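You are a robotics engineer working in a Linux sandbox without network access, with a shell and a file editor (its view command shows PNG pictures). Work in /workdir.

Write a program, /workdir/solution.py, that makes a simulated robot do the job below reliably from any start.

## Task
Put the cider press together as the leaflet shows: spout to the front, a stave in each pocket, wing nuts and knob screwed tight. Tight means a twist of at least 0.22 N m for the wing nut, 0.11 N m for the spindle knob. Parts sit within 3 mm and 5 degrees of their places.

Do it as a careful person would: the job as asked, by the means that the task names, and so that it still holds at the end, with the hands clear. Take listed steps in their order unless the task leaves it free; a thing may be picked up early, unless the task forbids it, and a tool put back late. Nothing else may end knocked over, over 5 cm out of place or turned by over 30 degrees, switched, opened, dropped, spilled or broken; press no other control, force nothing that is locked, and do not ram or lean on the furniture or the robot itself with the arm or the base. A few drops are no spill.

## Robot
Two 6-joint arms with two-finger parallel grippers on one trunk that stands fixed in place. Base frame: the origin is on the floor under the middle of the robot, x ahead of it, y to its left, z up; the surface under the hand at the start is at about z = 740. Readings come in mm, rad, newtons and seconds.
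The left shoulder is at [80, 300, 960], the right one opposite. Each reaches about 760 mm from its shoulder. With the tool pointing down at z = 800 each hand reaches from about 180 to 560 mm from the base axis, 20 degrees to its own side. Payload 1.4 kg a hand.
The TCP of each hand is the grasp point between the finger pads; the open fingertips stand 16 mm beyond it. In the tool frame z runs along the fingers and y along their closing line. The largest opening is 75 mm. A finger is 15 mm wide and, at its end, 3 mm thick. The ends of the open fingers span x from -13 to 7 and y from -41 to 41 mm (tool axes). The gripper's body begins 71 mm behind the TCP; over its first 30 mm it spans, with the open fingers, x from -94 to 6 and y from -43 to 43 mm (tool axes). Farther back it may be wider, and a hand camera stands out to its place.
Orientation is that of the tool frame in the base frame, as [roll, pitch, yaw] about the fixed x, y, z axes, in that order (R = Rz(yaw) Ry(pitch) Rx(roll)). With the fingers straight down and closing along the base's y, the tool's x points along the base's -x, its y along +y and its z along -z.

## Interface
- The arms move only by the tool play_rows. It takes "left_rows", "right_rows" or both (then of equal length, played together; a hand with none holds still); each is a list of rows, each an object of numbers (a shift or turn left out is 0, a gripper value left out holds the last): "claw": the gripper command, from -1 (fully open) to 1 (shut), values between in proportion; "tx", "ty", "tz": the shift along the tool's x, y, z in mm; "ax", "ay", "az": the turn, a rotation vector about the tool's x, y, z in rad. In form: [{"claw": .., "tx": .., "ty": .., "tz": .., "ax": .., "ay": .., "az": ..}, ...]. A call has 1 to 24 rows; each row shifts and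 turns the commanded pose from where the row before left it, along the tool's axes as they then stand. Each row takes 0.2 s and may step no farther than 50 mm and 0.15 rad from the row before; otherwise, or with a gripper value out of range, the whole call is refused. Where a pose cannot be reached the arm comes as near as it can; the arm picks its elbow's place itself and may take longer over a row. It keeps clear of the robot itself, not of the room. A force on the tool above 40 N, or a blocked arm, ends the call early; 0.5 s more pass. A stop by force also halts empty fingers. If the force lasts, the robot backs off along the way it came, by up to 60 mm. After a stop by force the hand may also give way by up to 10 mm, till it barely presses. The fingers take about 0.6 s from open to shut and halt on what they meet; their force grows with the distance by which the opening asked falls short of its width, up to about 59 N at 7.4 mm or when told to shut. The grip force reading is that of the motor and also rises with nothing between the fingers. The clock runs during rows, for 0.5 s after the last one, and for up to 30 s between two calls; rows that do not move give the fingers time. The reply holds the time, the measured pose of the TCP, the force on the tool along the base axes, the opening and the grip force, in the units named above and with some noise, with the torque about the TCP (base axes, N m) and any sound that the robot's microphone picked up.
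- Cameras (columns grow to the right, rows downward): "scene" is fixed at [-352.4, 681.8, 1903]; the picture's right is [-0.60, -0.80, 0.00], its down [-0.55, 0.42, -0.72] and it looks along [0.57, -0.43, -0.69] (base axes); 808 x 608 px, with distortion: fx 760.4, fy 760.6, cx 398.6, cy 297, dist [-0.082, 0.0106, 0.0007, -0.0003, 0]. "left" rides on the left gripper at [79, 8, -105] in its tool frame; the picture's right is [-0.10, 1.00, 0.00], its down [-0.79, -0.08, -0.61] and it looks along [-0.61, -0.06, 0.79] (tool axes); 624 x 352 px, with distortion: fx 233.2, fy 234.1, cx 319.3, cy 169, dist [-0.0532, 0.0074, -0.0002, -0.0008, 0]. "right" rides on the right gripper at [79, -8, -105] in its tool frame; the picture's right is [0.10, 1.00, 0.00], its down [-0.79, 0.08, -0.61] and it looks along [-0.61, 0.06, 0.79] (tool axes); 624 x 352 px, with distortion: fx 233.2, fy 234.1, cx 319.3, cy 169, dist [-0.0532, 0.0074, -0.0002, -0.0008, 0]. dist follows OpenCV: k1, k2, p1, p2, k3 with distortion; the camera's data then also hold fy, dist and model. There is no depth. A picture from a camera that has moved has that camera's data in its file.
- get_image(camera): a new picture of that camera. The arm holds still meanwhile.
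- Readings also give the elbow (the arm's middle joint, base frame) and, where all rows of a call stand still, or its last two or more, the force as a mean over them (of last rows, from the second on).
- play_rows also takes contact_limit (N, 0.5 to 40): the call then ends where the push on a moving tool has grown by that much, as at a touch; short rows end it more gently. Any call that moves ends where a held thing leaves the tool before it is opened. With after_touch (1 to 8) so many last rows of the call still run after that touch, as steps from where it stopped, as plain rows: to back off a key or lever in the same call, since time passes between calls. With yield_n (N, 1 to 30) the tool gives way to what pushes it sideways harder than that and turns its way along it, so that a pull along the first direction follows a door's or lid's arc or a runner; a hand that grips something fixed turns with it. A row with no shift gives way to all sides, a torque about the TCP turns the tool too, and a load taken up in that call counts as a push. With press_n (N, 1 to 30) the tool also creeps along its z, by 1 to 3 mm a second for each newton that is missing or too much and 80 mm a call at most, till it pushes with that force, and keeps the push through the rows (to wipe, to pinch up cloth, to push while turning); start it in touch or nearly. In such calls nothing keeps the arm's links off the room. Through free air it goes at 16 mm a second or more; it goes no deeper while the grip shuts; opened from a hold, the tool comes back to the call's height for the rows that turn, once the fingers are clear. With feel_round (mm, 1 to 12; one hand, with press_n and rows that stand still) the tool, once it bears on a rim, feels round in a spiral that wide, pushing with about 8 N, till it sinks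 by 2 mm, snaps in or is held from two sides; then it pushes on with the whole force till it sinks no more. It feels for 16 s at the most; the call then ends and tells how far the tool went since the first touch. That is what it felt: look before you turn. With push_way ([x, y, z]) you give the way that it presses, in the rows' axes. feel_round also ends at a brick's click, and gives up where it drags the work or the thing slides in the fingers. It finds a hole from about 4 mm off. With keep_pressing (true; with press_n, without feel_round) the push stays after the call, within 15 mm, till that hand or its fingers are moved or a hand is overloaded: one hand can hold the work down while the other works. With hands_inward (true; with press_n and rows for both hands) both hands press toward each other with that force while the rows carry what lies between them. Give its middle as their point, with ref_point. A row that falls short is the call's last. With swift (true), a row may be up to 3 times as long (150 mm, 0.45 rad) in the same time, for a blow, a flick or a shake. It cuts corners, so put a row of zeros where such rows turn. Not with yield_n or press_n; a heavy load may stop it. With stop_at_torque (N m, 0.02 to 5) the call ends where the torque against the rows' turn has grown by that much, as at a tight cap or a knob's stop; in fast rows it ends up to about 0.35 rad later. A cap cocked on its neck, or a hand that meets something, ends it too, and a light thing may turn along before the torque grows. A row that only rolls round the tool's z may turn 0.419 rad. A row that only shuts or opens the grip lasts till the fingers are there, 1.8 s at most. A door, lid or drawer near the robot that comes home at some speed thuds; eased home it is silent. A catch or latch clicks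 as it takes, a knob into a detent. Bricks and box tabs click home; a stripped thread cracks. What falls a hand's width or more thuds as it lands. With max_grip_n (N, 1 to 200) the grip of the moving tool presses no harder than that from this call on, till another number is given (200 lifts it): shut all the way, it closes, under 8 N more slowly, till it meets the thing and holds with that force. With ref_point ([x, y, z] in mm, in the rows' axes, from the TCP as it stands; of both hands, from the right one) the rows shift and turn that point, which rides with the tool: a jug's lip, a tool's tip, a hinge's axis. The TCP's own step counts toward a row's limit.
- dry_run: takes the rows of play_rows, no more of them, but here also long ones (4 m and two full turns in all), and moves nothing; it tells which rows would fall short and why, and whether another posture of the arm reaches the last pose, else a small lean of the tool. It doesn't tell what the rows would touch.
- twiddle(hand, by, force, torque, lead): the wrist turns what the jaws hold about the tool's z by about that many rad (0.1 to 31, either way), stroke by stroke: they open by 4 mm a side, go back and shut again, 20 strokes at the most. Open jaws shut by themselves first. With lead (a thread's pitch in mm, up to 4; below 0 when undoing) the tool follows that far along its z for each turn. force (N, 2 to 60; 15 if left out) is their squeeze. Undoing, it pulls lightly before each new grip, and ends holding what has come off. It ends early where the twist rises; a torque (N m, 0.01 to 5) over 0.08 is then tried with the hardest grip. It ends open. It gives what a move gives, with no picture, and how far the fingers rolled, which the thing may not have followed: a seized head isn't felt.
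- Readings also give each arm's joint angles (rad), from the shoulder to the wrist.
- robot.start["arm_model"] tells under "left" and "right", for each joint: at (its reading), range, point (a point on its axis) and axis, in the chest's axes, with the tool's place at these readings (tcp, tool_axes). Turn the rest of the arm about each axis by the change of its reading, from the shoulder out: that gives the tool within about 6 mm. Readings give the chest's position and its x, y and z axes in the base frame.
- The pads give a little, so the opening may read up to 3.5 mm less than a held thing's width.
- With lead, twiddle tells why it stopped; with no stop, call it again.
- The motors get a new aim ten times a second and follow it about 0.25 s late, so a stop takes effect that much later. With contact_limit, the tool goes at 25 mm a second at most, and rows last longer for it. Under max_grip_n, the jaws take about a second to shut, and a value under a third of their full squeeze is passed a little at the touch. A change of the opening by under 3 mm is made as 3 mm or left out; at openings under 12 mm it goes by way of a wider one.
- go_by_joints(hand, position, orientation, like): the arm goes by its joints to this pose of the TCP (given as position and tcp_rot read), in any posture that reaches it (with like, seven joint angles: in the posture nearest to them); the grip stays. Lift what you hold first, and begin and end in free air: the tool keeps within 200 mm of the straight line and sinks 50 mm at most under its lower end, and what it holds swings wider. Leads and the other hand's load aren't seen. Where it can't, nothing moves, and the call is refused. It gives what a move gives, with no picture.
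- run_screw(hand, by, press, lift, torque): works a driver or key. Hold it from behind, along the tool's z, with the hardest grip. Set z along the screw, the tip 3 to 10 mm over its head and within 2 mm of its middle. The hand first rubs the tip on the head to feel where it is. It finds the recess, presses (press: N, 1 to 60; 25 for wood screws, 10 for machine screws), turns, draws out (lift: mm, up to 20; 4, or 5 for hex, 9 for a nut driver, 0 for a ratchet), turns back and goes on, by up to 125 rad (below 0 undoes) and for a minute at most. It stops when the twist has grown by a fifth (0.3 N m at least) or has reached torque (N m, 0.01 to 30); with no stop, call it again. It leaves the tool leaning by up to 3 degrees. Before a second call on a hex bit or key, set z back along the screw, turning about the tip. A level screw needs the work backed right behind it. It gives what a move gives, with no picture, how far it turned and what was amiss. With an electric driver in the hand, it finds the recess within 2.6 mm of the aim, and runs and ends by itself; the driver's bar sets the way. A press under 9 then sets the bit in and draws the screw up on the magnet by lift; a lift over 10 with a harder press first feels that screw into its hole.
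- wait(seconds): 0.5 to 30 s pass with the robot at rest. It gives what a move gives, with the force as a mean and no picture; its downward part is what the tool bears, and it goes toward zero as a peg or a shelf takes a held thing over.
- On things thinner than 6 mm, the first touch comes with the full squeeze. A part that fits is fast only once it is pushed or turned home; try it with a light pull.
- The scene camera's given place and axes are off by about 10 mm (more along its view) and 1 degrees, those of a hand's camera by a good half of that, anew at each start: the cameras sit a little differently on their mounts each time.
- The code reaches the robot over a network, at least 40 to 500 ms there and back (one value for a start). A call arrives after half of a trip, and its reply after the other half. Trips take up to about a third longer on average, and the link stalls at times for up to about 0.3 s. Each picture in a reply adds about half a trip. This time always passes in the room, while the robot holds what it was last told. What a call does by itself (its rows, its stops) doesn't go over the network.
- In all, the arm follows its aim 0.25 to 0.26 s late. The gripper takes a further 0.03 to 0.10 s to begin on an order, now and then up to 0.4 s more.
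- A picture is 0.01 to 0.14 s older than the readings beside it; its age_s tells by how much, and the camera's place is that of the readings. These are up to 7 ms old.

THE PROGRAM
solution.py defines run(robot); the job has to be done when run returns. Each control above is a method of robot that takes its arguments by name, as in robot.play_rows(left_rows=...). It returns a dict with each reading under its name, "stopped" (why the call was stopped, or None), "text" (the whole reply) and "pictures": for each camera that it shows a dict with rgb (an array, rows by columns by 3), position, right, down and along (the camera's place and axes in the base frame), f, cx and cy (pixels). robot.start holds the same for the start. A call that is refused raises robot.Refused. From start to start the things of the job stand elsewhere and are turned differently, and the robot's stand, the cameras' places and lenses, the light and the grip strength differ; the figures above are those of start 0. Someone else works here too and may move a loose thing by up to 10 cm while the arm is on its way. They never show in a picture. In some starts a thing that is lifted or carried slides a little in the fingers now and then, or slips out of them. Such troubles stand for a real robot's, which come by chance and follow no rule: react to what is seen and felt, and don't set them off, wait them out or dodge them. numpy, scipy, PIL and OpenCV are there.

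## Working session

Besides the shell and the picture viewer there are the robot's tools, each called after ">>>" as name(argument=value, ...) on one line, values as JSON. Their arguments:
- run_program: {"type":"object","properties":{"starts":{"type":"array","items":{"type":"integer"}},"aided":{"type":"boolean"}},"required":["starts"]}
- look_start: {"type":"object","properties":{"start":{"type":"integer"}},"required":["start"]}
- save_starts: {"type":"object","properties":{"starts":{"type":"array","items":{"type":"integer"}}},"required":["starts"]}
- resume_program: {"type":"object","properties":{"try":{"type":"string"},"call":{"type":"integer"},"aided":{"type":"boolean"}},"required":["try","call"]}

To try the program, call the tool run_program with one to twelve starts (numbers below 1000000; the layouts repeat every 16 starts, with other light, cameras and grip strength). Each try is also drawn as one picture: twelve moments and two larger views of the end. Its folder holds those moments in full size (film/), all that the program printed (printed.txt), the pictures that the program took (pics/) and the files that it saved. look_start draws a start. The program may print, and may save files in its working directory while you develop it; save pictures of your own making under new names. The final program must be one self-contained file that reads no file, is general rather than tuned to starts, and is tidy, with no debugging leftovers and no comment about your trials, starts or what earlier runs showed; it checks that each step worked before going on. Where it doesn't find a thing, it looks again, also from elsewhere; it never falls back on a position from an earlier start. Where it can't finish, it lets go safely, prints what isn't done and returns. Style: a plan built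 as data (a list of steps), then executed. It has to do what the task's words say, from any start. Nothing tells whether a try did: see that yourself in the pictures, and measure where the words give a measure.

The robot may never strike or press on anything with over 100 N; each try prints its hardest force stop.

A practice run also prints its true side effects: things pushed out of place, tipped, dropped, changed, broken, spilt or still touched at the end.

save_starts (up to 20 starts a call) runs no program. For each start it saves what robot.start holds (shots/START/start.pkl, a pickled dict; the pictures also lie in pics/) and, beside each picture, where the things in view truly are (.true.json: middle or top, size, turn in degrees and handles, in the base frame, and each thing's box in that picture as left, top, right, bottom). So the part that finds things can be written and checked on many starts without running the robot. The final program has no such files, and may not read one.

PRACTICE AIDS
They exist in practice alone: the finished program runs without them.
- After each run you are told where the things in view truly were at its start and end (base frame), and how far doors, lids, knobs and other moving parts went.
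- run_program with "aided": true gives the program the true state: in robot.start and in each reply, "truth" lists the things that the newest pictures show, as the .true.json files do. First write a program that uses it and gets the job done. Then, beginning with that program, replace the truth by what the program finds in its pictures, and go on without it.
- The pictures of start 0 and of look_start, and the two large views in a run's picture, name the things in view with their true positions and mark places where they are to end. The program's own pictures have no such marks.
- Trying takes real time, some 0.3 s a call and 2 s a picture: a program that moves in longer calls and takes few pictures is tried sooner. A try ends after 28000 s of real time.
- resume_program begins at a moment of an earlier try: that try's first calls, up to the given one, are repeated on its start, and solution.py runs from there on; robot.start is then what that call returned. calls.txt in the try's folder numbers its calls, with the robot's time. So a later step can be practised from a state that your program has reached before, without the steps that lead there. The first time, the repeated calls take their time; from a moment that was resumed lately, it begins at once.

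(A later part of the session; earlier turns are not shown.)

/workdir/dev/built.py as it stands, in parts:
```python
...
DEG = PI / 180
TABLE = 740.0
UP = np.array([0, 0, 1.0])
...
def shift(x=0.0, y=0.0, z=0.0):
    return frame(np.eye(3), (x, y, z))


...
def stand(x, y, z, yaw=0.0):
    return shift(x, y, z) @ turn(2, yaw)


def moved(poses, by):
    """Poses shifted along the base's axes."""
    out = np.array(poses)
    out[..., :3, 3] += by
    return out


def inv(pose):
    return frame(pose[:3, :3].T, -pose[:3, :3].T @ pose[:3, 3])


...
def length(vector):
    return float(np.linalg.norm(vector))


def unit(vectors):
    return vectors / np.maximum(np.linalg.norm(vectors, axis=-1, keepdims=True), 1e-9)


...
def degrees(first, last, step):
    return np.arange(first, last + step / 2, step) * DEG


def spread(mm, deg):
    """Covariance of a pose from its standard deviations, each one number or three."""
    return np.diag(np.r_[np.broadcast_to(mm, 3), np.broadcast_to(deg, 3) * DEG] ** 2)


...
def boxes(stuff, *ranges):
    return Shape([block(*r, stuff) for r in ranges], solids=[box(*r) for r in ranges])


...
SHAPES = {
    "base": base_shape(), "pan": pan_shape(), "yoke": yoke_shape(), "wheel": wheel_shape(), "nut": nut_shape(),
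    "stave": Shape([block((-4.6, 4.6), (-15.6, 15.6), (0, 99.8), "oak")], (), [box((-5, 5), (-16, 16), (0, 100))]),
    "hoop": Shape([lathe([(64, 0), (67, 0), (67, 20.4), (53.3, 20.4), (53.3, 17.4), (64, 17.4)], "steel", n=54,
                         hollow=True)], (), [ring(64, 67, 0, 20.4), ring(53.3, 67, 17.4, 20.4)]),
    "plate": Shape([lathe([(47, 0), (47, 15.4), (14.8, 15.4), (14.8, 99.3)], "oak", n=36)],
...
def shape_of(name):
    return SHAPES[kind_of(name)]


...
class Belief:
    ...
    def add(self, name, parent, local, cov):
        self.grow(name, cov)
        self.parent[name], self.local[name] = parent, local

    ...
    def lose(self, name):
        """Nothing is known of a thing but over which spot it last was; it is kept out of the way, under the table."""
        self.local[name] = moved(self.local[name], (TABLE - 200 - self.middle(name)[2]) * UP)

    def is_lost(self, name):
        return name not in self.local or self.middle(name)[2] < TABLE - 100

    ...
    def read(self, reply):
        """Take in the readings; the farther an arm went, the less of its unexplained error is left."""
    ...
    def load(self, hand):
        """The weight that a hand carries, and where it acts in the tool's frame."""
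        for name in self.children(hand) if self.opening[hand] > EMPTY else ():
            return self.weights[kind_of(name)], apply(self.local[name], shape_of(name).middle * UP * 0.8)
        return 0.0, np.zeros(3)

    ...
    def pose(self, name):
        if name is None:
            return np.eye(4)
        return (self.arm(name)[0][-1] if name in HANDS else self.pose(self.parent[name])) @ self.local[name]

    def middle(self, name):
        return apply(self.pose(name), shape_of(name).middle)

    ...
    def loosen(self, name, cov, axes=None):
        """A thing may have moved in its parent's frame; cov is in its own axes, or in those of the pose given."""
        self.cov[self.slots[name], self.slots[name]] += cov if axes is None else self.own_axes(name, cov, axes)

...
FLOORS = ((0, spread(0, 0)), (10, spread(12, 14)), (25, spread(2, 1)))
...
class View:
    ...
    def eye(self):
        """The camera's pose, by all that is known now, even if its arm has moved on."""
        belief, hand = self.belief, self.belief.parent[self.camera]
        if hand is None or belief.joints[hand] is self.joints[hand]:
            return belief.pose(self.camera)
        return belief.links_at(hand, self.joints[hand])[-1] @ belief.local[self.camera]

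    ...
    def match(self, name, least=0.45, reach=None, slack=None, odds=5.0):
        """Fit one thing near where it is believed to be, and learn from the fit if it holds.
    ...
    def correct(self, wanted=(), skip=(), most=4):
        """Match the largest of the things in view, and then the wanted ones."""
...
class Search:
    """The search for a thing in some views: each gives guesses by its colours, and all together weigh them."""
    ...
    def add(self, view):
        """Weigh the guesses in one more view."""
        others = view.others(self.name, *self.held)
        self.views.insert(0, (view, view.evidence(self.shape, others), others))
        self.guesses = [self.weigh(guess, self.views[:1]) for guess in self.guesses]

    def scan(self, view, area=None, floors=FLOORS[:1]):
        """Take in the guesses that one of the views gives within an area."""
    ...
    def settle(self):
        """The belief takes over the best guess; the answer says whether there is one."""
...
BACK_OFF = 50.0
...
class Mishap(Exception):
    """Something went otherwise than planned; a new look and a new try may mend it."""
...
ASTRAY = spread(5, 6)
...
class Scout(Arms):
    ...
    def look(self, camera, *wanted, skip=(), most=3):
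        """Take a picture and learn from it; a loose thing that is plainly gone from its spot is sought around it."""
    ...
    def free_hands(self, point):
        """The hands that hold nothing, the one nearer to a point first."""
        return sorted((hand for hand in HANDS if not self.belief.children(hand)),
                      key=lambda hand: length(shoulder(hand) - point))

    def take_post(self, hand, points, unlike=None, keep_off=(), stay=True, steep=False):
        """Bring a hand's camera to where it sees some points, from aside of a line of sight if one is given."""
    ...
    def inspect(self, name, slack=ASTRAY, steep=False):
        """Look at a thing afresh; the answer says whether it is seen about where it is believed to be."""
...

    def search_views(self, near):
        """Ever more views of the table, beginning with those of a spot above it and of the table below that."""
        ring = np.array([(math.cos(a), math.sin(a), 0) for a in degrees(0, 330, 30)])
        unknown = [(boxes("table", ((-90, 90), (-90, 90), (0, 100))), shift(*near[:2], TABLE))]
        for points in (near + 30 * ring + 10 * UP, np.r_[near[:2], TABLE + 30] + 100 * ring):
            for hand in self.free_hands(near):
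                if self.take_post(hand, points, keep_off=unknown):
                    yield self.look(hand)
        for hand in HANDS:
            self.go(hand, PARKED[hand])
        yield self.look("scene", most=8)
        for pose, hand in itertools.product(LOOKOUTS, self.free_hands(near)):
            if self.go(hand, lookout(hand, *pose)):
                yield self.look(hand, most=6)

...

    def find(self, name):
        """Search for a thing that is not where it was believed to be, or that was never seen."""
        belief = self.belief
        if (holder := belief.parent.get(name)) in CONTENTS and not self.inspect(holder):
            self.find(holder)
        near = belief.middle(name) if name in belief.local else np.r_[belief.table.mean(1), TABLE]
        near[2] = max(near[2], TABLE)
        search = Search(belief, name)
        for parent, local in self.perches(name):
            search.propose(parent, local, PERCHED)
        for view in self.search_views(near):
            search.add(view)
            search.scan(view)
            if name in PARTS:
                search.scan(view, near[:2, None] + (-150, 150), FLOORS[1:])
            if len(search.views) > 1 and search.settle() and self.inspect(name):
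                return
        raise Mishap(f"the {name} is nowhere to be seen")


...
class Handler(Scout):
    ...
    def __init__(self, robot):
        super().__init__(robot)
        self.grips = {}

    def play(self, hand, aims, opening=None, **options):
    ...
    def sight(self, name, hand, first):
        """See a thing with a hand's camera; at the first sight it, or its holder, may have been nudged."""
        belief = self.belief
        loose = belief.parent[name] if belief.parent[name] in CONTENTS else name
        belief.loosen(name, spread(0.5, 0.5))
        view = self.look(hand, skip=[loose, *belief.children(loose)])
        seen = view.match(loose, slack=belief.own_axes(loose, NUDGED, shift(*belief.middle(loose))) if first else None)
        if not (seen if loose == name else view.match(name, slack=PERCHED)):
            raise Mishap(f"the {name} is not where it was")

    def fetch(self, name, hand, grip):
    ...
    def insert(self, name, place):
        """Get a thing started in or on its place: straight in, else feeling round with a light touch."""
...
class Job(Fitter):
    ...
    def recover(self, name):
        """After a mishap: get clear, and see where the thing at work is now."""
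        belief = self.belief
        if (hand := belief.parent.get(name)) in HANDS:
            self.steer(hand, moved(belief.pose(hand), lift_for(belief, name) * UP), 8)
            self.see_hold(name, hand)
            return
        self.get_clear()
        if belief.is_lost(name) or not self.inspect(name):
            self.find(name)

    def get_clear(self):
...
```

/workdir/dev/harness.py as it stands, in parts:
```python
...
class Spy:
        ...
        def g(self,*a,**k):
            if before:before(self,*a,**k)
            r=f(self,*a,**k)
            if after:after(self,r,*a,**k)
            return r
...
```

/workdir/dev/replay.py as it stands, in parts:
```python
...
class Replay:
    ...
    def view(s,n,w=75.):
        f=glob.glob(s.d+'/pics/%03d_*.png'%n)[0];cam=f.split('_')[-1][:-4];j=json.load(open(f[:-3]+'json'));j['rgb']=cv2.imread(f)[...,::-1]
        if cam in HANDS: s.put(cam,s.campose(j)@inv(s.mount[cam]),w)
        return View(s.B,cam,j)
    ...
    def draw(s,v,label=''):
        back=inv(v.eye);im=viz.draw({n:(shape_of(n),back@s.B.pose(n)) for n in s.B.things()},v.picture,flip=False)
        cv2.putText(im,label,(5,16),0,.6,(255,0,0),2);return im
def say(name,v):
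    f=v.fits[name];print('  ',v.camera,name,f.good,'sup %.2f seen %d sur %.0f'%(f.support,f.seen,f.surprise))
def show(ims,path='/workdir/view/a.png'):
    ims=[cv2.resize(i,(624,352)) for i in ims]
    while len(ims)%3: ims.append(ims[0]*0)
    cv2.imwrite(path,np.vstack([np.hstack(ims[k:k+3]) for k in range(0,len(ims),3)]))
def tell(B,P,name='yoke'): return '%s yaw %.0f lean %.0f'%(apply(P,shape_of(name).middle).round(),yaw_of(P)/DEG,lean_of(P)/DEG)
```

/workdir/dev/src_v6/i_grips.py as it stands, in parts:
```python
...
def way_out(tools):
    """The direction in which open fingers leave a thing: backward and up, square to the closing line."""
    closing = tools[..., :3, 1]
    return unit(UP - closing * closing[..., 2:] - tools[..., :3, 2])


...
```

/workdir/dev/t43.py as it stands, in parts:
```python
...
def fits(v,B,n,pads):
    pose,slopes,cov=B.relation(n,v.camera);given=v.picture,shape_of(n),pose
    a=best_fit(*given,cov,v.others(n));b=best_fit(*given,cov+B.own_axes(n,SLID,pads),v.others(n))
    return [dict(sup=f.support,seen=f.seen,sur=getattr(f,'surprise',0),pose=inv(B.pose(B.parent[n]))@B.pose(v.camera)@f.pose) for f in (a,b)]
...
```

View /workdir/view/a.png

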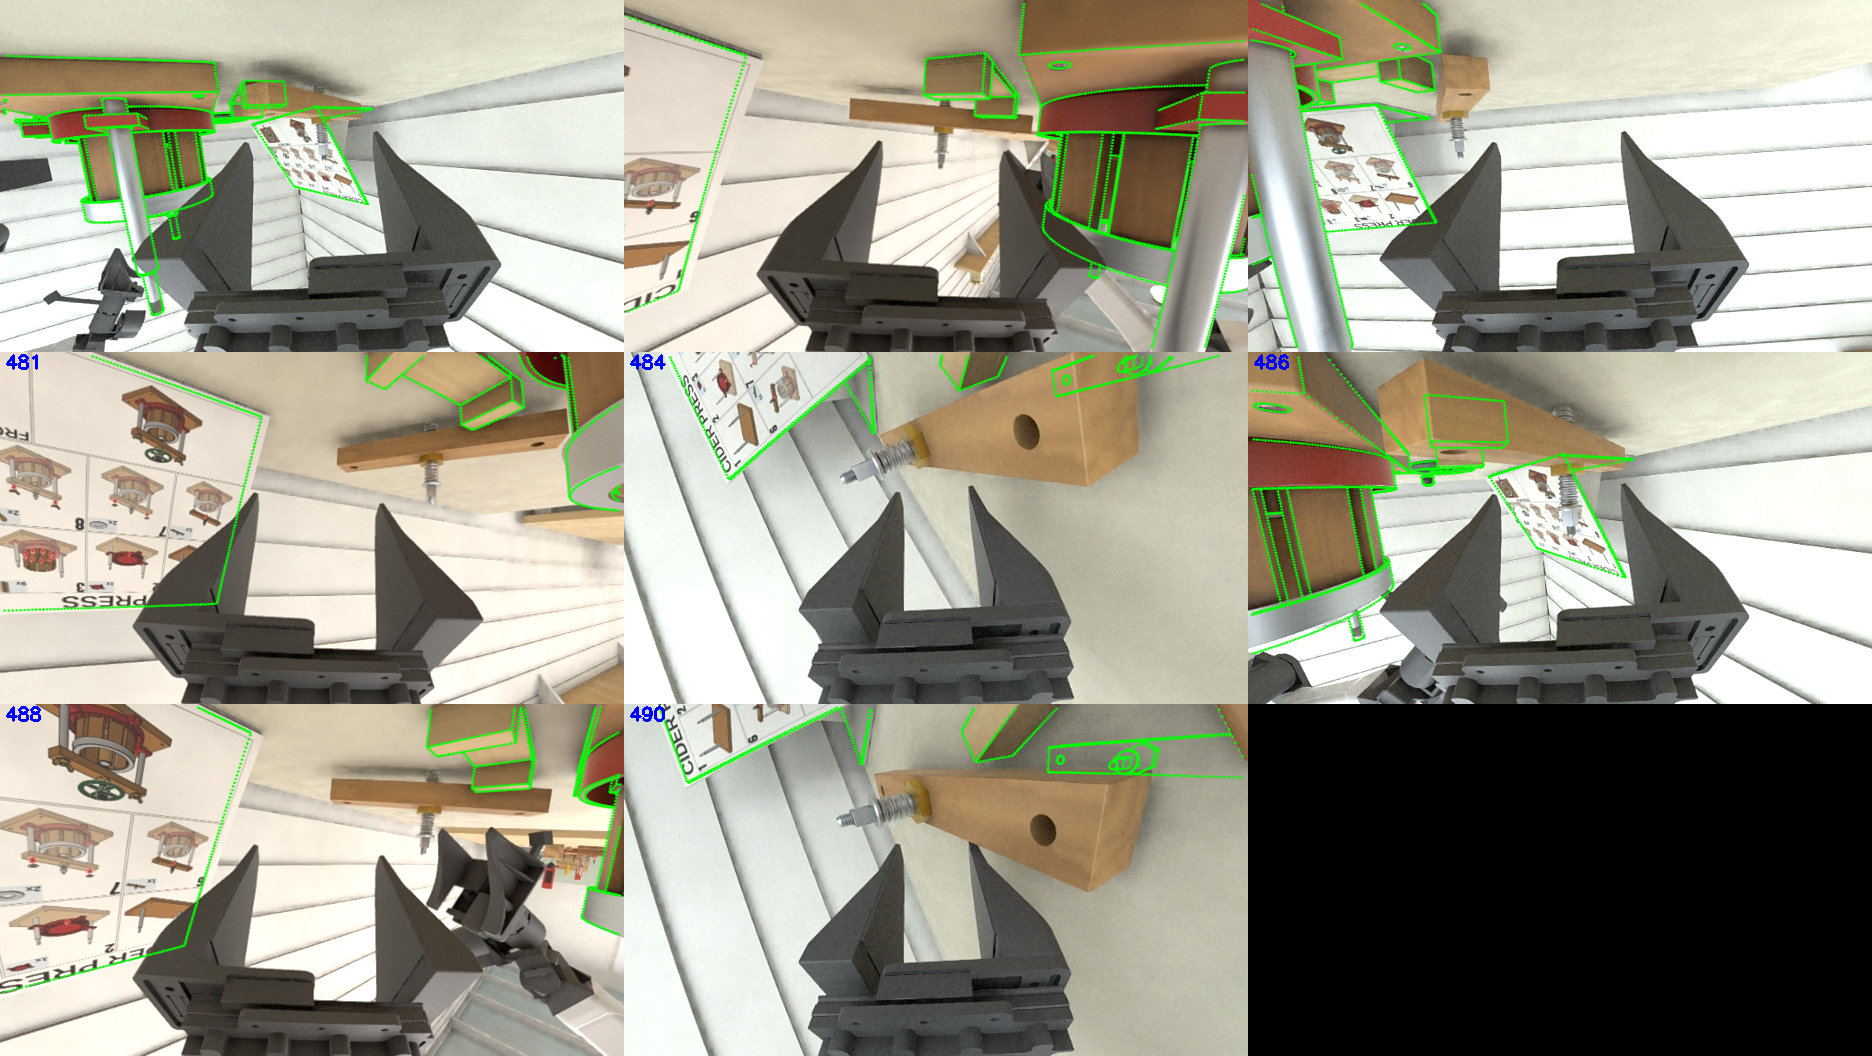

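```bash
cd /workdir/dev && sed -n 1,161p ../src/i_grips.py | grep -n "yoke" ; grep -n "BACK_OFF =\|def way_out" -A4 ../src/*.py | head -20; cat > t96.py <<'EOF'
from replay import *
R=Replay('055:168');B0,R.reply=pickle.load(open('/tmp/r168.pkl','rb'));R.B.__dict__.update(B0.__dict__);B=R.B
ims=[]
for n in (456,):
    v=R.view(n,45);T=B.pose('left');T=inv(B.pose('yoke'))@moved(T,-BACK_OFF*way_out(T));print(n,'tool in yoke',T[:3,3],'z',T[:3,2].round(2).tolist(),'y',T[:3,1].round(2).tolist())
B.local['yoke']=stand(704,163,740,57*DEG);B.loosen('yoke',spread(3,3))
for n in (472,476,478,481,484,486,488,490,493,497,499,506,512,519):
    v=R.view(n,75 if n not in(484,490,499,506,512,519) else 45);v.correct(skip=['yoke'],most=3);v.match('yoke',slack=ASTRAY);say('yoke',v);print(n,tell(B,B.pose('yoke')),{k:round(float(f.support),2) for k,f in v.fits.items()});ims.append(R.draw(v,str(n)))
    if n in (484,490,499,506,512,519):
        T=B.pose('left');T=inv(B.pose('yoke'))@moved(T,-BACK_OFF*way_out(T));print(n,'tool in yoke',T[:3,3],'z',T[:3,2].round(2).tolist(),'y',T[:3,1].round(2).tolist())
show(ims)
EOF
ulimit -v 2500000 && OMP_NUM_THREADS=1 python t96.py; cat ../src/i_grips.py
```

```text
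36:def yoke_grips():
93:        "yoke": yoke_grips,
../src/i_grips.py:113:def way_out(tools):
../src/i_grips.py-114-    """The direction in which open fingers leave a thing: backward and up, square to the closing line."""
../src/i_grips.py-115-    closing = tools[..., :3, 1]
../src/i_grips.py-116-    return unit(UP - closing * closing[..., 2:] - tools[..., :3, 2])
../src/i_grips.py-117-
--
../src/j_plan.py:8:BACK_OFF = 50.0
../src/j_plan.py-9-REGRASP_COST = 9.0
../src/j_plan.py-10-# Farther ahead than this, a thing is hard to get at once the press stands before it.
../src/j_plan.py-11-EASY_REACH = 635.0
../src/j_plan.py-12-# The torque (N m) that the wrist bears with ease; under much more it lags so far that the arm counts as blocked.
456 tool in yoke [-2.4 42.5 36.6] z [0.0, -0.7, -0.71] y [1.0, 0.0, 0.0]
   left camera yoke True sup 0.73 seen 233 sur 0
472 [704. 163. 792.] yaw 56 lean 0 {'base': 0.79, 'pan': 0.48, 'hoop': 0.89, 'yoke': 0.73}
   right camera yoke True sup 0.80 seen 263 sur 14
476 [704. 161. 791.] yaw 56 lean 0 {'base': 0.74, 'hoop': 0.85, 'pan': 0.51, 'yoke': 0.8}
   left camera yoke True sup 0.80 seen 199 sur 2
478 [704. 162. 791.] yaw 56 lean 0 {'base': 0.76, 'stave 2': 0.0, 'cradle': 0.86, 'stave 3': 0.0, 'stave 1': 0.0, 'pan': 0.61, 'yoke': 0.8}
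   right camera yoke True sup 0.83 seen 353 sur 0
481 [704. 162. 791.] yaw 56 lean 0 {'cradle': 0.87, 'stave 1': 0.69, 'stave 9': 0.9, 'yoke': 0.83}
   left camera yoke True sup 0.74 seen 408 sur 0
484 [703. 163. 792.] yaw 56 lean 0 {'cradle': 0.9, 'yoke': 0.74}
484 tool in yoke [17.6  5.1 40.6] z [-0.2, -0.84, -0.51] y [0.26, 0.46, -0.85]
   left camera yoke True sup 0.77 seen 451 sur 6
486 [704. 163. 791.] yaw 56 lean 0 {'base': 0.59, 'stave 2': 0.67, 'stave 3': 0.68, 'yoke': 0.77}
   right camera yoke True sup 0.78 seen 322 sur 3
488 [704. 162. 791.] yaw 56 lean 0 {'cradle': 0.84, 'stave 1': 0.78, 'stave 2': 0.0, 'base': 0.61, 'yoke': 0.78}
   left camera yoke True sup 0.70 seen 525 sur 2
490 [704. 163. 791.] yaw 56 lean 0 {'cradle': 0.9, 'base': 0.98, 'yoke': 0.7}
490 tool in yoke [19.1  4.8 38.1] z [-0.16, -0.84, -0.51] y [0.04, 0.51, -0.86]
   left camera yoke True sup 0.78 seen 515 sur 3
493 [704. 163. 791.] yaw 56 lean 0 {'cradle': 0.85, 'wheel': 0.49, 'yoke': 0.78}
   right camera yoke True sup 0.83 seen 355 sur 1
497 [704. 163. 791.] yaw 56 lean 0 {'cradle': 0.89, 'stave 1': 0.75, 'stave 9': 0.91, 'yoke': 0.83}
   left camera yoke True sup 0.70 seen 509 sur 2
499 [704. 163. 791.] yaw 56 lean 0 {'cradle': 0.9, 'yoke': 0.7}
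499 tool in yoke [18.1  4.3 40.6] z [-0.18, -0.84, -0.51] y [0.24, 0.47, -0.85]
   left camera yoke True sup 0.71 seen 529 sur 9
506 [704. 163. 791.] yaw 56 lean 0 {'cradle': 0.91, 'base': 0.98, 'yoke': 0.71}
506 tool in yoke [18.7  4.2 37.3] z [-0.18, -0.84, -0.51] y [0.04, 0.51, -0.86]
   left camera yoke True sup 0.70 seen 292 sur 8
512 [704. 163. 791.] yaw 56 lean 0 {'base': 0.82, 'stave 2': 0.6, 'pan': 0.51, 'yoke': 0.7}
512 tool in yoke [ 0.9 69.6 37.9] z [0.17, -0.54, -0.82] y [0.97, -0.06, 0.24]
   left camera yoke True sup 0.71 seen 281 sur 11
519 [704. 163. 791.] yaw 56 lean 0 {'stave 1': 0.69, 'cradle': 0.84, 'base': 0.76, 'yoke': 0.71}
519 tool in yoke [-4.4 36.6 35.6] z [0.11, -0.63, -0.77] y [0.99, 0.08, 0.08]
# ---------------------------------------------------------------- grips and room

# The tool's pose in a thing's frame as the fingers close and once the pads have squared the thing, its width there,
# the opening before and after, a rating, within how many degrees the pads square it (0 if they do not), whether
# it keeps still enough in them to be seated, and how much lower the fingertips go to bear on the table as they close.
Grip = collections.namedtuple("Grip", "pose settled width opening cost square firm dip", defaults=(0.0,))
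PAD = np.array([-2.0, 0.0, 8.0])
ALONG, ACROSS, ALL_ROUND = (0, PI), (PI / 2, -PI / 2), degrees(0, 345, 15)
FAR, ARM_MARGIN = 40.0, 12.0


def pinches(point, headings, width, spare, cost=0.0, tilts=(-20, 75), back=0.0, poses=(np.eye(4),), square=0.0,
            firm=True, leans=(0,), ahead=0.0):
    """Grips with the pads on a point, or that far back or ahead of it, at every tilt about the closing line.

    Leaning ones meet the thing's faces at an angle and turn it as they close, which gives some more reach.
    """
    grips = []
    for pose, heading, lean in itertools.product(poses, headings, leans):
        for tilt in degrees(*tilts, 5 if firm and not lean else 10):
            tools = (pose @ stand(*point, heading) @ turn(0, np.array([lean * DEG, 0])) @ tool_pose((0, 0, 0), 0, tilt)
                     @ shift(*-PAD - (ahead, 0, back)))
            grips.append(Grip(*tools, width, width + spare + abs(lean) / 4,
                              cost + min(abs(tilt - 0.3), 1) + (6 + abs(lean) / 4 if lean else 0), square, firm))
    return grips


def hand_points(opening):
    """Points on the fingers and the gripper's body, for one opening or many, and the room each point needs."""
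    fingers, body = finger_points(0.0), GRIPPER_BODY.cloud(13)
    points = np.r_[fingers, body]
    apart = np.r_[np.sign(np.arange(len(fingers)) // 2 % 2 - 0.5), np.zeros(len(body))][:, None] * (0, 0.5, 0)
    return points + np.asarray(opening)[..., None, None] * apart, np.interp(points[:, 2], (-62, -10), (5, 0.5))


def yoke_grips():
    half, fine = turn(2, np.array(ALONG)), degrees(0, 352.5, 7.5)
    for y in (0, 35, 65, 90):
        yield from pinches((0, y, 33), ACROSS, 33.6, 14, (y / 30) ** 2, poses=half[:1 + (y > 0)], square=0.5)
    for y in (-85, -60, -32, 32, 60, 85):
        sides = [shift(6.5 * side, y, 31) @ turn(1, side * PI / 2) @ turn(2, PI / 2) for side in (-1, 1)]
        yield from pinches((0, 0, 0), ALONG, 25.5, 14, 2 + (y / 30) ** 2, (-20, 60), poses=sides, square=0.7,
                           firm=abs(y) < 70, leans=(0, -15, 15, -30, 30))
    for z in (53, 55):
        yield from pinches((0, 0, z), degrees(0, 300, 60), 26.8, 14, 1.5 * (z - 51), (10, 75))
    yield from pinches((0, 0, 55), degrees(30, 330, 60), 30.6, 12, 5, (10, 75), firm=False)
    yield from pinches((0, 0, 91), ALONG + ACROSS, 9.6, 14, 4, (10, 110), 3)
    yield from pinches((0, 0, 78), fine, 22, 14, 6, (20, 90), firm=False)
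    yield from pinches((0, 0, 98), fine, 7.4, 14, 7, (20, 90), 1, firm=False)


def wheel_grips():
    rim = turn(2, ALL_ROUND)
    for z, tilts in ((7, (0, 30)), (8, (35, 65))):
        yield from pinches((23, 0, z), ALONG, 7, 11, 0.5, tilts, 4, rim[::6], 1.5)
        yield from pinches((29, 0, z), ALONG, 7, 11, 1.5, tilts, 4, rim[::6], 1.5)
        yield from pinches((0, 0, z + 1), degrees(45, 315, 90), 33.4, 9, 0, tilts, 3)
        yield from pinches((48, 0, z), ACROSS, 11.5, 11, 5, tilts, 4, rim, firm=False)


def table_grips(kind, pose):
    """Grips with the fingertips sliding on the table: on a washer, or on the wings of a nut that lies level."""
    floor = apply(pose, SHAPES[kind].points)[:, 2].min()
    if floor < TABLE + 4 and kind == "washer":
        height, headings, width = 1, ALL_ROUND, 25
    elif floor < TABLE + 4 and kind == "nut" and lean_of(pose) > 0.7 and abs(pose[2, 0]) < 0.17:
        height, headings, width = 17, np.add(ACROSS, math.atan2(pose[1, 0], pose[0, 0])), 45
    else:
        return []
    spot, grips = np.r_[(pose @ shift(z=height))[:2, 3], max(floor, TABLE) + 1.6], []
    for heading, tilt in itertools.product(headings, degrees(-30, 40, 5)):
        tool = inv(pose) @ tool_pose(spot, heading, tilt) @ shift(-np.clip(20 * tilt, -4, 4), 0, -FINGERTIP)
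        grips.append(Grip(tool, tool, width, width + 11, 3 + 2 * abs(tilt), 0.0, True, 3.0))
    return grips


@functools.lru_cache(None)
def grips_on(kind):
    """Every way to hold a kind of thing that keeps the rest of the hand off it."""
    rim, half = turn(2, ALL_ROUND), turn(2, np.array(ALONG))
    grips = {
        "pan": lambda: pinches((78.5, 0, 15), ACROSS, 3, 11, 0, (-20, 55), 0, turn(2, degrees(0, 350, 10)), 1.5),
        "stave": lambda: [*pinches((0, 0, 87), ACROSS, 10, 12, square=0.35),
                          *pinches((0, 0, 88), ALONG, 32, 9, 1, square=0.6),
                          *pinches((0, 0, 93), ACROSS, 10, 8, 2, back=3, square=0.35),
                          *pinches((0, 0, 94), ALONG, 32, 6, 3, back=3, square=0.6),
                          *pinches((0, 0, 98.5), ALONG, 32, 7, 5, (20, 75), 3, square=0.6),
                          *pinches((0, 7, 93), ACROSS, 10, 8, 2.5, back=3, poses=half, square=0.35)],
        "hoop": lambda: pinches((60.2, 0, 17), ACROSS, 13.7, 9, 0, (0, 55), poses=rim),
        "plate": lambda: [*pinches((0, 0, 88), ALL_ROUND, 29.6, 14, 0, (0, 70)),
                          *pinches((0, 0, 93), degrees(0, 352.5, 7.5), 29.6, 14, 3, (70, 80), 3),
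                          *pinches((0, 0, 96), degrees(0, 352.5, 7.5), 29.6, 14, 4, (83, 83), 3)],
        "yoke": yoke_grips,
        "washer": lambda: [*pinches((0, 0, 1), ALL_ROUND, 25, 9, 0, (0, 60), 4),
                           *pinches((0, 0, 1), degrees(0, 355, 5), 25, 9, 4, (10, 45), 5.5, ahead=4)],
        "nut": lambda: [*pinches((0, 0, 12), ALONG, 18.8, 10),
                        *pinches((0, 0, 17), ACROSS, 45, 12, 1.5, (-110, 110), 3.5),
                        *table_grips("nut", shift(z=TABLE) @ LYING["nut"]),
                        *pinches((0, 0, 7.5), ACROSS, 10, 12, 4, (-40, 40), 4, firm=False,
                                 poses=half @ shift(z=5) @ turn(2, PI / 2) @ turn(1, PI / 2))],
        "wheel": wheel_grips,
        "knob": lambda: pinches((0, 0, 12), ALL_ROUND, 26, 12, 0, (0, 70))}[kind]()
    kept = []
    for grip in grips:
        (shut, _), (wide, need) = hand_points(grip.width), hand_points(grip.opening)
        stem = LIMBS[5].cloud(13) - WRIST_TO_TCP
        checks = (grip.settled, shut, -3.5), (grip.pose, wide, need), (grip.pose, stem, 6), (grip.settled, stem, 6)
        if all((SHAPES[kind].distances(apply(tool, points)) > room).all() for tool, points, room in checks):
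            kept.append(grip)
    return kept


def way_out(tools):
    """The direction in which open fingers leave a thing: backward and up, square to the closing line."""
    closing = tools[..., :3, 1]
    return unit(UP - closing * closing[..., 2:] - tools[..., :3, 2])


class Room:
    """What one arm has to keep clear of: the furniture, the things, the robot itself."""

    def __init__(self, belief, hand, without=(), other_arm=True, more=()):
        self.belief, self.hand = belief, hand
        (front, back), (right, left) = belief.table
        furniture = [((front - 25, back), (right, left + 25), (TABLE - 100, TABLE)),
                     ((back, back + 200), (right, left), (TABLE, 2000)),
                     ((0, back), (right - 200, right), (TABLE, 2000))]
        items = [(boxes("table", ranges), np.eye(4)) for ranges in furniture] + [(TRUNK, np.eye(4)), *more]
        items += [(shape_of(name), belief.pose(name)) for name in belief.things()
                  if name not in without and belief.parent[name] != hand]
        arm = arm_shapes(belief.arm(OTHER[hand])[0], belief.opening[OTHER[hand]]) if other_arm else []
        self.items = []
        for group, margin in ((items, 0), (arm, ARM_MARGIN)):
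            for shape, pose in group:
                corners, around = apply(pose, shape.points), FAR + margin
                self.items.append((shape, inv(pose), corners.min(0) - around, corners.max(0) + around, margin))

    def distances(self, points):
        """How far each point is from everything, up to FAR."""
        flat = points.reshape(-1, 3)
        out, (x, y, z) = np.full(len(flat), FAR), np.ascontiguousarray(flat.T)
        for shape, back, low, high, margin in self.items:
            near = np.flatnonzero((z < high[2]) & (y > low[1]) & (y < high[1]) & (x > low[0]) & (x < high[0])
                                  & (z > low[2]))
            if len(near):
                out[near] = np.minimum(out[near], shape.distances(apply(back, flat[near])) - margin)
        return out.reshape(points.shape[:-1])

    def clearance(self, tools, opening, held=None):
        """The room left round the arm, and round the points of a held thing, with the tool at each pose."""
        frames = self.belief.links_at(self.hand, self.belief.joints_to_read(self.hand, tools))
        points, need = hand_points(opening)
        parts = [(apply(tools, points), need), (apply(tools, LIMBS[5].cloud(13) - WRIST_TO_TCP), 4),
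                 (apply(frames[3], LIMBS[3].cloud(22)), 10), (apply(frames[2], LIMBS[2].cloud(28)), 12)]
        if held is not None:
            parts.append((apply(tools, held), 2))
        return np.min([(self.distances(points) - need).min(-1) for points, need in parts], 0)


def arm_shapes(frames, opening):
    return [(gripper_shape(round(opening), 2.0), frames[-1])] + [(shape, frames[link]) for link, shape in LIMBS.items()]
```

```bash
cd /workdir/dev && cat > t97.py <<'EOF'
from replay import *
R=Replay('055:168');B0,R.reply=pickle.load(open('/tmp/r168.pkl','rb'));R.B.__dict__.update(B0.__dict__);B=R.B
B.lose('yoke');near=B.middle('yoke');near[2]=TABLE
for n in (430,434,442,450,456,472,476,478,481,484,486,488,490,493,512,519):
    search=Search(B,'yoke');t=time.time()
    v=R.view(n,75 if n not in(456,484,490,499,506,512,519) else 45);v.correct(most=3);search.add(v);search.scan(v);search.scan(v,near[:2,None]+(-150,150),FLOORS[1:])
    s=near+40*UP-v.eye[:3,3]
    print(n,'elev %.0f dist %.0f %.0fs'%(math.degrees(math.asin(-unit(s)[2])),length(s),time.time()-t),*['| %.0f %s'%(g.merit,tell(B,g.pose)) for g in sorted(search.guesses,key=lambda g:-g.merit)[:3]])
EOF
ulimit -v 2500000 && OMP_NUM_THREADS=1 python t97.py
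```

```text
430 elev 32 dist 357 14s | 44 [711. 161. 792.] yaw 57 lean 1 | 44 [711. 160. 792.] yaw 57 lean 1 | 44 [710. 160. 792.] yaw 57 lean 1
434 elev 32 dist 356 13s | 46 [712. 161. 792.] yaw 57 lean 0 | 45 [711. 160. 792.] yaw 57 lean 1 | 44 [711. 160. 792.] yaw 56 lean 1
442 elev 64 dist 292 11s | 74 [714. 160. 792.] yaw 56 lean 0 | 74 [714. 160. 792.] yaw 56 lean 0 | 15 [724. 175. 766.] yaw 55 lean 87
450 elev 40 dist 463 9s | 43 [712. 160. 792.] yaw 56 lean 0 | 43 [711. 160. 793.] yaw 57 lean 1 | 42 [709. 160. 795.] yaw 57 lean 1
456 elev 19 dist 201 44s | 57 [712. 162. 792.] yaw 56 lean 0 | 31 [692. 176. 793.] yaw 56 lean 2 | 17 [697. 172. 795.] yaw 56 lean 1
472 elev 6 dist 326 10s | 10 [805. -86. 764.] yaw -143 lean 90 | 9 [645. 145. 774.] yaw -119 lean 90 | 1 [898. -19. 768.] yaw 48 lean 90
476 elev 4 dist 331 13s | 35 [742. 252. 760.] yaw 61 lean 92 | 34 [723. 259. 761.] yaw 55 lean 91 | 24 [723. 226. 763.] yaw 74 lean 91
478 elev 9 dist 338 16s | 19 [576. 170. 764.] yaw -83 lean 90 | 6 [569. 155. 764.] yaw -71 lean 90 | 5 [571. 133. 764.] yaw -59 lean 90
481 elev 23 dist 327 16s | 80 [704. 162. 792.] yaw 56 lean 0 | 77 [703. 161. 792.] yaw 56 lean 0 | 76 [703. 161. 791.] yaw 56 lean 0
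484 elev 19 dist 184 81s | 0 [1157. -555.  795.] yaw 48 lean 0 | 0 [688.   9. 795.] yaw 36 lean 0 | 0 [661.  42. 795.] yaw 24 lean 0
486 elev 7 dist 200 74s | 34 [605. 125. 774.] yaw -107 lean 90 | 28 [674. 123. 764.] yaw -95 lean 90 | 11 [593. 154. 764.] yaw -83 lean 90
488 elev 10 dist 327 12s | 70 [703. 160. 792.] yaw 56 lean 1 | 69 [703. 159. 792.] yaw 56 lean 1 | 65 [703. 159. 792.] yaw 56 lean 1
490 elev 23 dist 183 77s | 4 [630.  55. 790.] yaw 3 lean 5 | 0 [1071. -460.  795.] yaw 36 lean 0 | 0 [1164. -569.  860.] yaw 0 lean 0
493 elev 8 dist 197 99s | 102 [710. 116. 767.] yaw -122 lean 83 | 25 [678. 149. 768.] yaw -122 lean 86 | 13 [602. 149. 764.] yaw 96 lean 90
512 elev 24 dist 234 40s | 0 [ 428. -203.  795.] yaw 156 lean 0 | 0 [478.  50. 764.] yaw 168 lean 90
519 elev 23 dist 204 44s | 54 [704. 162. 792.] yaw 56 lean 0 | 54 [703. 162. 792.] yaw 56 lean 0 | 53 [703. 162. 792.] yaw 56 lean 0
```

```bash
cd /workdir && cat dev/ed.py && diff -rq src dev/src_v6; python - <<'EOF'
import sys;sys.path.insert(0,'dev')
def sub(f,a,b):
    s=open(f).read();assert s.count(a)==1,(f,a,s.count(a));open(f,'w').write(s.replace(a,b))
sub('src/n_look.py','''    def search_views(self, near):
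        """Ever more views of the table, beginning with those of a spot above it and of the table below that."""
        ring = np.array([(math.cos(a), math.sin(a), 0) for a in degrees(0, 330, 30)])
        unknown = [(boxes("table", ((-90, 90), (-90, 90), (0, 100))), shift(*near[:2], TABLE))]
        for points in (near + 30 * ring + 10 * UP, np.r_[near[:2], TABLE + 30] + 100 * ring):
            for hand in self.free_hands(near):
                if self.take_post(hand, points, keep_off=unknown):
                    yield self.look(hand)
''','''    def search_views(self, near, radius):
        """Ever more views, beginning with those of a spot and of the table round it, for a thing of some radius.

        What may lie on the table is looked at steeply, since a level view leaves its distance open.
        """
        ring, span = np.array([(math.cos(a), math.sin(a), 0) for a in degrees(0, 330, 30)]), max(radius + 30, 90)
        unknown = [(boxes("table", ((-span, span), (-span, span), (0, 100))), shift(*near[:2], TABLE))]
        for hand in self.free_hands(near):
            if self.take_post(hand, near + (span - 60) * ring + 10 * UP, keep_off=unknown, steep=near[2] < TABLE + 70):
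                yield self.look(hand)
        for hand in self.free_hands(near):
            sight = near - self.belief.pose(hand + " camera")[:3, 3]
            if self.take_post(hand, np.r_[near[:2], TABLE + 30] + (span + 10) * ring, sight, unknown, False, True):
                yield self.look(hand)
''')
sub('src/n_look.py','''    def find(self, name):
        """Search for a thing that is not where it was believed to be, or that was never seen."""''','''    def find(self, name, least=2):
        """Search, in so many views or more, for a thing that is not where it was believed to be or was never seen."""''')
sub('src/n_look.py','self.search_views(near):','self.search_views(near, shape_of(name).radius):')
sub('src/n_look.py','if len(search.views) > 1 and search.settle()','if len(search.views) >= least and search.settle()')
sub('src/o_handle.py','''        self.grips = {}
''','''        self.grips, self.misses = {}, collections.Counter()
''')
sub('src/o_handle.py','''            raise Mishap(f"the {name} is not where it was")
''','''            self.misses[name] += 1
            raise Mishap(f"the {name} is not where it was")
        self.misses[name] = 0
''')
sub('src/q_job.py','''        """After a mishap: get clear, and see where the thing at work is now."""
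''','''        """After a mishap: get clear, and see where the thing at work is now.

        One that the hand has missed twice running is sought anew, even if it seems from afar to be there.
        """
''')
sub('src/q_job.py','''        if belief.is_lost(name) or not self.inspect(name):
            self.find(name)
''','''        if self.misses[name] > 1:
            self.misses[name] = 0
            self.find(name, 5)
        elif belief.is_lost(name) or not self.inspect(name):
            self.find(name)
''')
EOF
python dev/build.py; cd dev; python -c "
from built import *
print({k:round(s.radius) for k,s in SHAPES.items()})"; cat ../src/j_plan.py | sed -n 1,215p
```

```text
def sub(path,*pairs):
    p='/workdir/'+path;s=open(p).read()
    for a,b in zip(pairs[::2],pairs[1::2]):
        assert s.count(a)==1,(path,s.count(a),a)
        s=s.replace(a,b)
    open(p,'w').write(s)
def between(path,a,b,new):
    p='/workdir/'+path;s=open(p).read();assert s.count(a)==1,(s.count(a),a);i=s.index(a);j=s.index(b,i) if b else len(s)
    open(p,'w').write(s[:i]+new+s[j:])
{'base': 185, 'pan': 122, 'yoke': 128, 'wheel': 54, 'nut': 24, 'stave': 52, 'hoop': 68, 'plate': 68, 'washer': 13, 'knob': 17, 'rack': 104, 'rest': 54, 'cradle': 75, 'leaflet': 258}
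# ---------------------------------------------------------------- planning transfers

# Where a thing is let go: on what, its pose there, the height from which it comes straight down to that pose,
# how far it then still falls, how far it must be turnable in the grip, a rating, and whether that is its seat.
Place = collections.namedtuple("Place", "parent pose rise drop twist cost final", defaults=(0.0, 0.0, 0.0, False))
Transfer = collections.namedtuple("Transfer", "hand grip place cost")
LEAST_ROOM = 0.05
BACK_OFF = 50.0
REGRASP_COST = 9.0
# Farther ahead than this, a thing is hard to get at once the press stands before it.
EASY_REACH = 635.0
# The torque (N m) that the wrist bears with ease; under much more it lags so far that the arm counts as blocked.
WRIST_LOAD = 0.8
# How things may be set down on the table on their way, besides upright; a nut on its wings, where it cannot roll.
LYING = {"nut": shift(0, 8, 13.4) @ turn(0, 123 * DEG), "yoke": shift(-31, 0, 17) @ turn(1, PI / 2),
         "stave": shift(-50, 0, 5) @ turn(1, PI / 2)}
# Where a fingertip hooks into a ring: how far from its middle, and how high.
HOOKS = {"hoop": (34, 9), "wheel": (31, 4)}


def lift_for(belief, name):
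    """How far a thing has to go straight up to be clear of all the others."""
    room, heights = Room(belief, "left", [name], False), np.arange(20, 230, 8)
    points = apply(belief.pose(name), shape_of(name).cloud()) + heights[:, None, None] * UP
    return float(heights[(room.distances(points).min(1) > 6).argmax()])


def spare_places(belief, name, shun=None, apart=100):
    """Free places, about so far apart, where a thing can be set down and taken anew; if need be away from a point.

    They are on the table; the yoke also has its cradle, the wheel the empty rack, and a nut the top of the yoke.
    """
    shape, room, here = shape_of(name), Room(belief, "left", [name], False), belief.pose(name)
    (front, back), (right, left) = belief.table
    rests = [np.eye(4)] if kind_of(name) != "stave" else []
    if kind_of(name) in LYING and (lean_of(here) > 0.7 or not rests):
        rests.append(LYING[kind_of(name)])
    xs = np.arange(front + np.clip(12 + 0.8 * shape.radius, 38, 60), min(back - 60, 700), 20)
    spots = np.array([(x, y, TABLE) for x in xs for y in np.arange(max(right + 80, -560), min(left - 80, 560), 20)])
    room.items = room.items[4:]
    free = room.distances(spots[:, None] + [(r * math.cos(a), r * math.sin(a), 10) for a in degrees(0, 330, 30)
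                                            for r in (0, 0.25 * shape.radius, 0.5 * shape.radius + 20)]).min(1)
    worth = free - 0.1 * np.abs(spots[:, 0] - 380) - 0.02 * np.abs(spots[:, 1]) + 15 * (spots[:, 0] == xs[0])
    worth[free < 5] = -np.inf
    places = []
    while len(places) < 2.2e6 * len(rests) / apart ** 2 and worth.max() > -np.inf:
        spot = spots[worth.argmax()]
        worth[np.linalg.norm(spots - spot, axis=1) < apart] = -np.inf
        for rest, yaw in itertools.product(rests, degrees(0, 340, 20)):
            pose = stand(*spot, yaw) @ rest
            points = apply(pose, shape.cloud(12))
            clear = room.distances(points).min()
            away = shun is None or np.linalg.norm(points - shun, axis=1).min() > 170
            if clear > 10 and away and points[:, 0].min() > front + 8:
                places.append(Place(None, pose, 25.0, cost=(FAR - clear) / 12 + length(spot - here[:3, 3]) / 400))
    if name == "yoke" and "cradle" in belief.local:
        places = [place._replace(cost=place.cost + 4) for place in places]
        far = max(belief.pose("cradle")[0, 3] - EASY_REACH, 0)
        places += [Place("cradle", stand(0, 0, 9.2, yaw), 30.0, cost=far / 2) for yaw in ALONG]
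    if name in NUTS and belief.parent.get("yoke") == "base" and shun is None:
        places += [Place("yoke", stand(0, y, YOKE_TOP, yaw), 25.0, cost=4) for y in (-48, 48) for yaw in ALL_ROUND[:12]]
    if name == "wheel" and "rack" in belief.local and not belief.children("rack"):
        places += [Place("rack", stand(0, y, 25.5, yaw), 25.0, cost=1.5)
                   for y in (-25, 25) for yaw in degrees(0, 345, 15)]
    return places


def find_hook(belief, name):
    """A hand, a pose of its shut fingers just inside a ring's near rim, and the pull that brings the ring nearer."""
    pose, shape, (radius, height), best = belief.pose(name), shape_of(name), HOOKS[kind_of(name)], []
    for hand in HANDS:
        room, toward = Room(belief, hand, [name], False), shoulder(hand) - pose[:3, 3]
        for aside, far in itertools.product(degrees(-50, 50, 10), (90, 60)):
            spot = stand(*pose[:3, 3], math.atan2(toward[1], toward[0]) + aside)
            pull = far * spot[:3, 0]
            swept = apply(pose, shape.cloud()) + np.linspace(0.2, 1, 5)[:, None, None] * pull + 5 * UP
            if room.distances(swept).min() < 4:
                continue
            tips = np.array([spot @ tool_pose((radius - inset, 0, height), PI, tilt) @ turn(2, roll)
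                             for inset in (0, 6) for tilt in degrees(25, 50, 5) for roll in (0, *ACROSS)])
            tools = tips @ shift(z=-FINGERTIP)
            stations = np.array([tools, moved(tools, 25 * UP), moved(tools, pull)])
            reach = joint_room(belief.joints_to_read(hand, stations)).min(0) - LEAST_ROOM
            past = shape.distances(apply(inv(pose) @ tools, finger_points(0.0)).reshape(-1, 3)).reshape(len(tools), -1)
            clear = np.minimum(room.clearance(stations, 0).min(0), past.min(1) - 2)
            best += [(far / 30 - abs(aside) + min(clear[k], 2) + min(10 * reach[k], 1.5) - 4 * tools[k, 2, 2], hand,
                      tools[k], pull) for k in np.flatnonzero((reach > 0) & (clear > 0))]
    return max(best, key=lambda item: item[0])[1:] if best else None


class Transfers:
    """The search for a hand and a grip that take a thing to one of its places, by way of others if need be."""

    def __init__(self, belief, name, goals, more=(), failed=(), held=None, without=(), lift=None, leeway=0.0):
        self.belief, self.name, self.goals, self.held, self.failed = belief, name, list(goals), held, failed
        self.leeway = leeway
        self.grips = grips_on(kind_of(name)) + table_grips(kind_of(name), belief.pose(name))
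        self.rooms = [Room(belief, hand, [name, *without], False, more) for hand in HANDS]
        self.places = [Place(None, belief.pose(name), lift_for(belief, name) if lift is None else lift)]

    def stations(self, places, grips):
        """The tool's poses at places with grips (arrays that broadcast): shut on the thing, and open."""
        rise, twist = (np.array([getattr(p, field) for p in places.flat]).reshape(places.shape)
                       for field in ("rise", "twist"))
        poses = np.array([(self.belief.pose(p.parent) @ p.pose) for p in places.flat]).reshape(places.shape + (4, 4))
        tools = poses @ grips
        shut = [tools, moved(tools, rise[..., None] * UP), moved(tools, rise[..., None] * UP / 2)]
        if twist.any():
            tools = poses @ turn(2, -twist) @ grips
            shut.append(tools)
        return poses, shut, [moved(tools, far * way_out(tools)) for far in (BACK_OFF, 0, 10, 25)]

    def leeways(self):
        """How much less room than usual will do for each grip: the one that already holds the thing has more."""
        return np.r_[np.zeros(len(self.grips) - 1), 1.5 * (self.held is not None)] + self.leeway

    def rough_costs(self, places):
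        """The cost of each hand and grip at each place, from reach alone."""
        closing, settled = np.array([g[:2] for g in self.grips]).transpose(1, 0, 2, 3)
        costs, leeway = [], self.leeways()
        for place in places:
            poses, shut, wide = self.stations(as_array([place]), settled if costs else closing)
            tools = np.array(shut[:2] + shut[3:] + wide[:1])
            camera = apply(shut[0], np.array([(98.0, 0, -90)]))[:, 0]
            low = (camera[:, 2] < TABLE - leeway) & (camera[:, 0] > self.belief.table[0, 0])
            joints = [self.belief.joints_to_read(hand, tools) for hand in HANDS]
            room = joint_room(np.array(joints)).min(1)
            spare = np.array([self.belief.spare_reach(hand, each[0]) for hand, each in zip(HANDS, joints)])
            strain = 4 * np.maximum(1 - room / 0.3, 0) ** 2 + (4 + 8 * place.final) * np.maximum(1 - spare / 9, 0) ** 2
            centre = apply(poses[0], shape_of(self.name).middle * UP * 0.8)
            levers = np.array([wrist_lever(hand, each[0], centre) for hand, each in zip(HANDS, joints)])
            strain += 80 * np.maximum(WEIGHTS[kind_of(self.name)] * levers / 1000 - WRIST_LOAD, 0)
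            firm = np.array([grip.firm or not place.final for grip in self.grips])
            fit = (room > np.maximum(LEAST_ROOM - leeway / 40, 0.005)) & ~low & firm
            costs.append(np.where(fit, strain + place.cost + [g.cost / 2 + 0.05 for g in self.grips], np.inf).ravel())
        return np.array(costs)

    def clearances(self, rows, columns):
        """The room that a hand and grip (by column) have at a place (by row), coming and going."""
        out = np.zeros(len(rows))
        for side, room in enumerate(self.rooms):
            own = np.flatnonzero(columns // len(self.grips) == side)
            if len(own):
                grips = [self.grips[k % len(self.grips)] for k in columns[own]]
                holds = np.array([grip.settled if row else grip.pose for grip, row in zip(grips, rows[own])])
                poses, shut, wide = self.stations(as_array(self.places)[rows[own]], holds)
                width, opening = np.array([(g.width, g.opening) for g in grips]).T
                points, need = hand_points(opening)
                near = apply(np.linalg.inv(poses) @ np.array(wide[2:]), points)
                past = shape_of(self.name).distances(near.reshape(-1, 3)).reshape(near.shape[:-1]) - need
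                past[:, [grip is self.grips[-1] and self.held is not None for grip in grips]] = np.inf
                out[own] = np.min([room.clearance(np.array(shut), width).min(0), 3 * past.min((0, 2)),
                                   room.clearance(np.array(wide), opening).min(0)], 0)
        return out

    def search(self, vias=()):
        """The first transfer of the cheapest chain, or None.  Room is checked only where a chain would need it."""
        holder = self.belief.parent[self.name]
        if holder in HANDS:
            self.grips = self.grips * bool(vias) + [self.held._replace(settled=inv(self.belief.local[self.name]))]
        self.places = self.places[:1] + self.goals + list(vias)
        costs, rows = self.rough_costs(self.places), np.arange(len(self.places))
        costs[1 + len(self.goals):] += REGRASP_COST / 2
        checked, goals = np.isinf(costs), (rows > 0) & (rows <= len(self.goals))
        if holder in HANDS:
            costs[0], checked[0] = np.inf, True
            costs[0, (HANDS.index(holder) + 1) * len(self.grips) - 1] = 0.1
        for hand, grip, place in self.failed:
            gaps = np.array([gap(grip.pose, other.pose) for other in self.grips])
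            alike = np.flatnonzero((gaps < (15, 0.2)).all(1)) + HANDS.index(hand) * len(self.grips)
            where = [0] if place is None else [
                row for row, other in enumerate(self.places)
                if row and other.parent == place.parent and gap(place.pose, other.pose)[0] < 9]
            costs[np.ix_(np.array(where, int), alike)] += 6
        for attempt in range(150):
            weights = costs + 0.1 * attempt * ~checked
            (come, come_grips), (go, go_grips) = chain_costs(weights, rows == 0), chain_costs(weights, goals)
            if np.isinf(go[0]):
                return None
            chain, row = [], 0
            while not goals[row]:
                column = (weights[row] + go_grips).argmin()
                chain += [(row, column), ((weights[:, column] + go).argmin(), column)]
                row = chain[-1][0]
            if all(checked[entry] for entry in chain):
                side, k = divmod(chain[0][1], len(self.grips))
                return Transfer(HANDS[side], self.grips[k], self.places[chain[1][0]], go[0])
            through = weights + np.minimum(come[:, None] + go_grips, go[:, None] + come_grips)
            through[checked] = np.inf
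            picks = {entry for entry in chain if not checked[entry]}
            for part in (rows[:1], rows[goals], rows[1 + len(self.goals):]):
                flat = through[part].ravel()
                near = np.flatnonzero(flat < go[0] + 3)
                picks |= {(part[k // costs.shape[1]], k % costs.shape[1]) for k in near[np.argsort(flat[near])[:40]]}
            entries = tuple(np.array(list(picks)).T)
            clear = np.maximum(self.clearances(*entries) + self.leeways()[entries[1] % len(self.grips)], 1e-9)
            costs[entries] += np.where(clear > 1e-9, 4 / (1 + clear) + 1.5 * np.maximum(1 - clear / 10, 0), np.inf)
            checked[entries] = True
        return None


def chain_costs(weights, ends):
    """The cheapest chain of places (rows) and grips (columns) from each place and each grip to one of the ends."""
    places = np.where(ends, 0.0, np.inf)
    for _ in range(4):
        grips = (weights + places[:, None]).min(0)
        places = np.minimum(places, (weights + grips).min(1))
    return places, grips


def as_array(items):
    out = np.empty(len(items), object)
    for k, item in enumerate(items):
        out[k] = item
    return out
```

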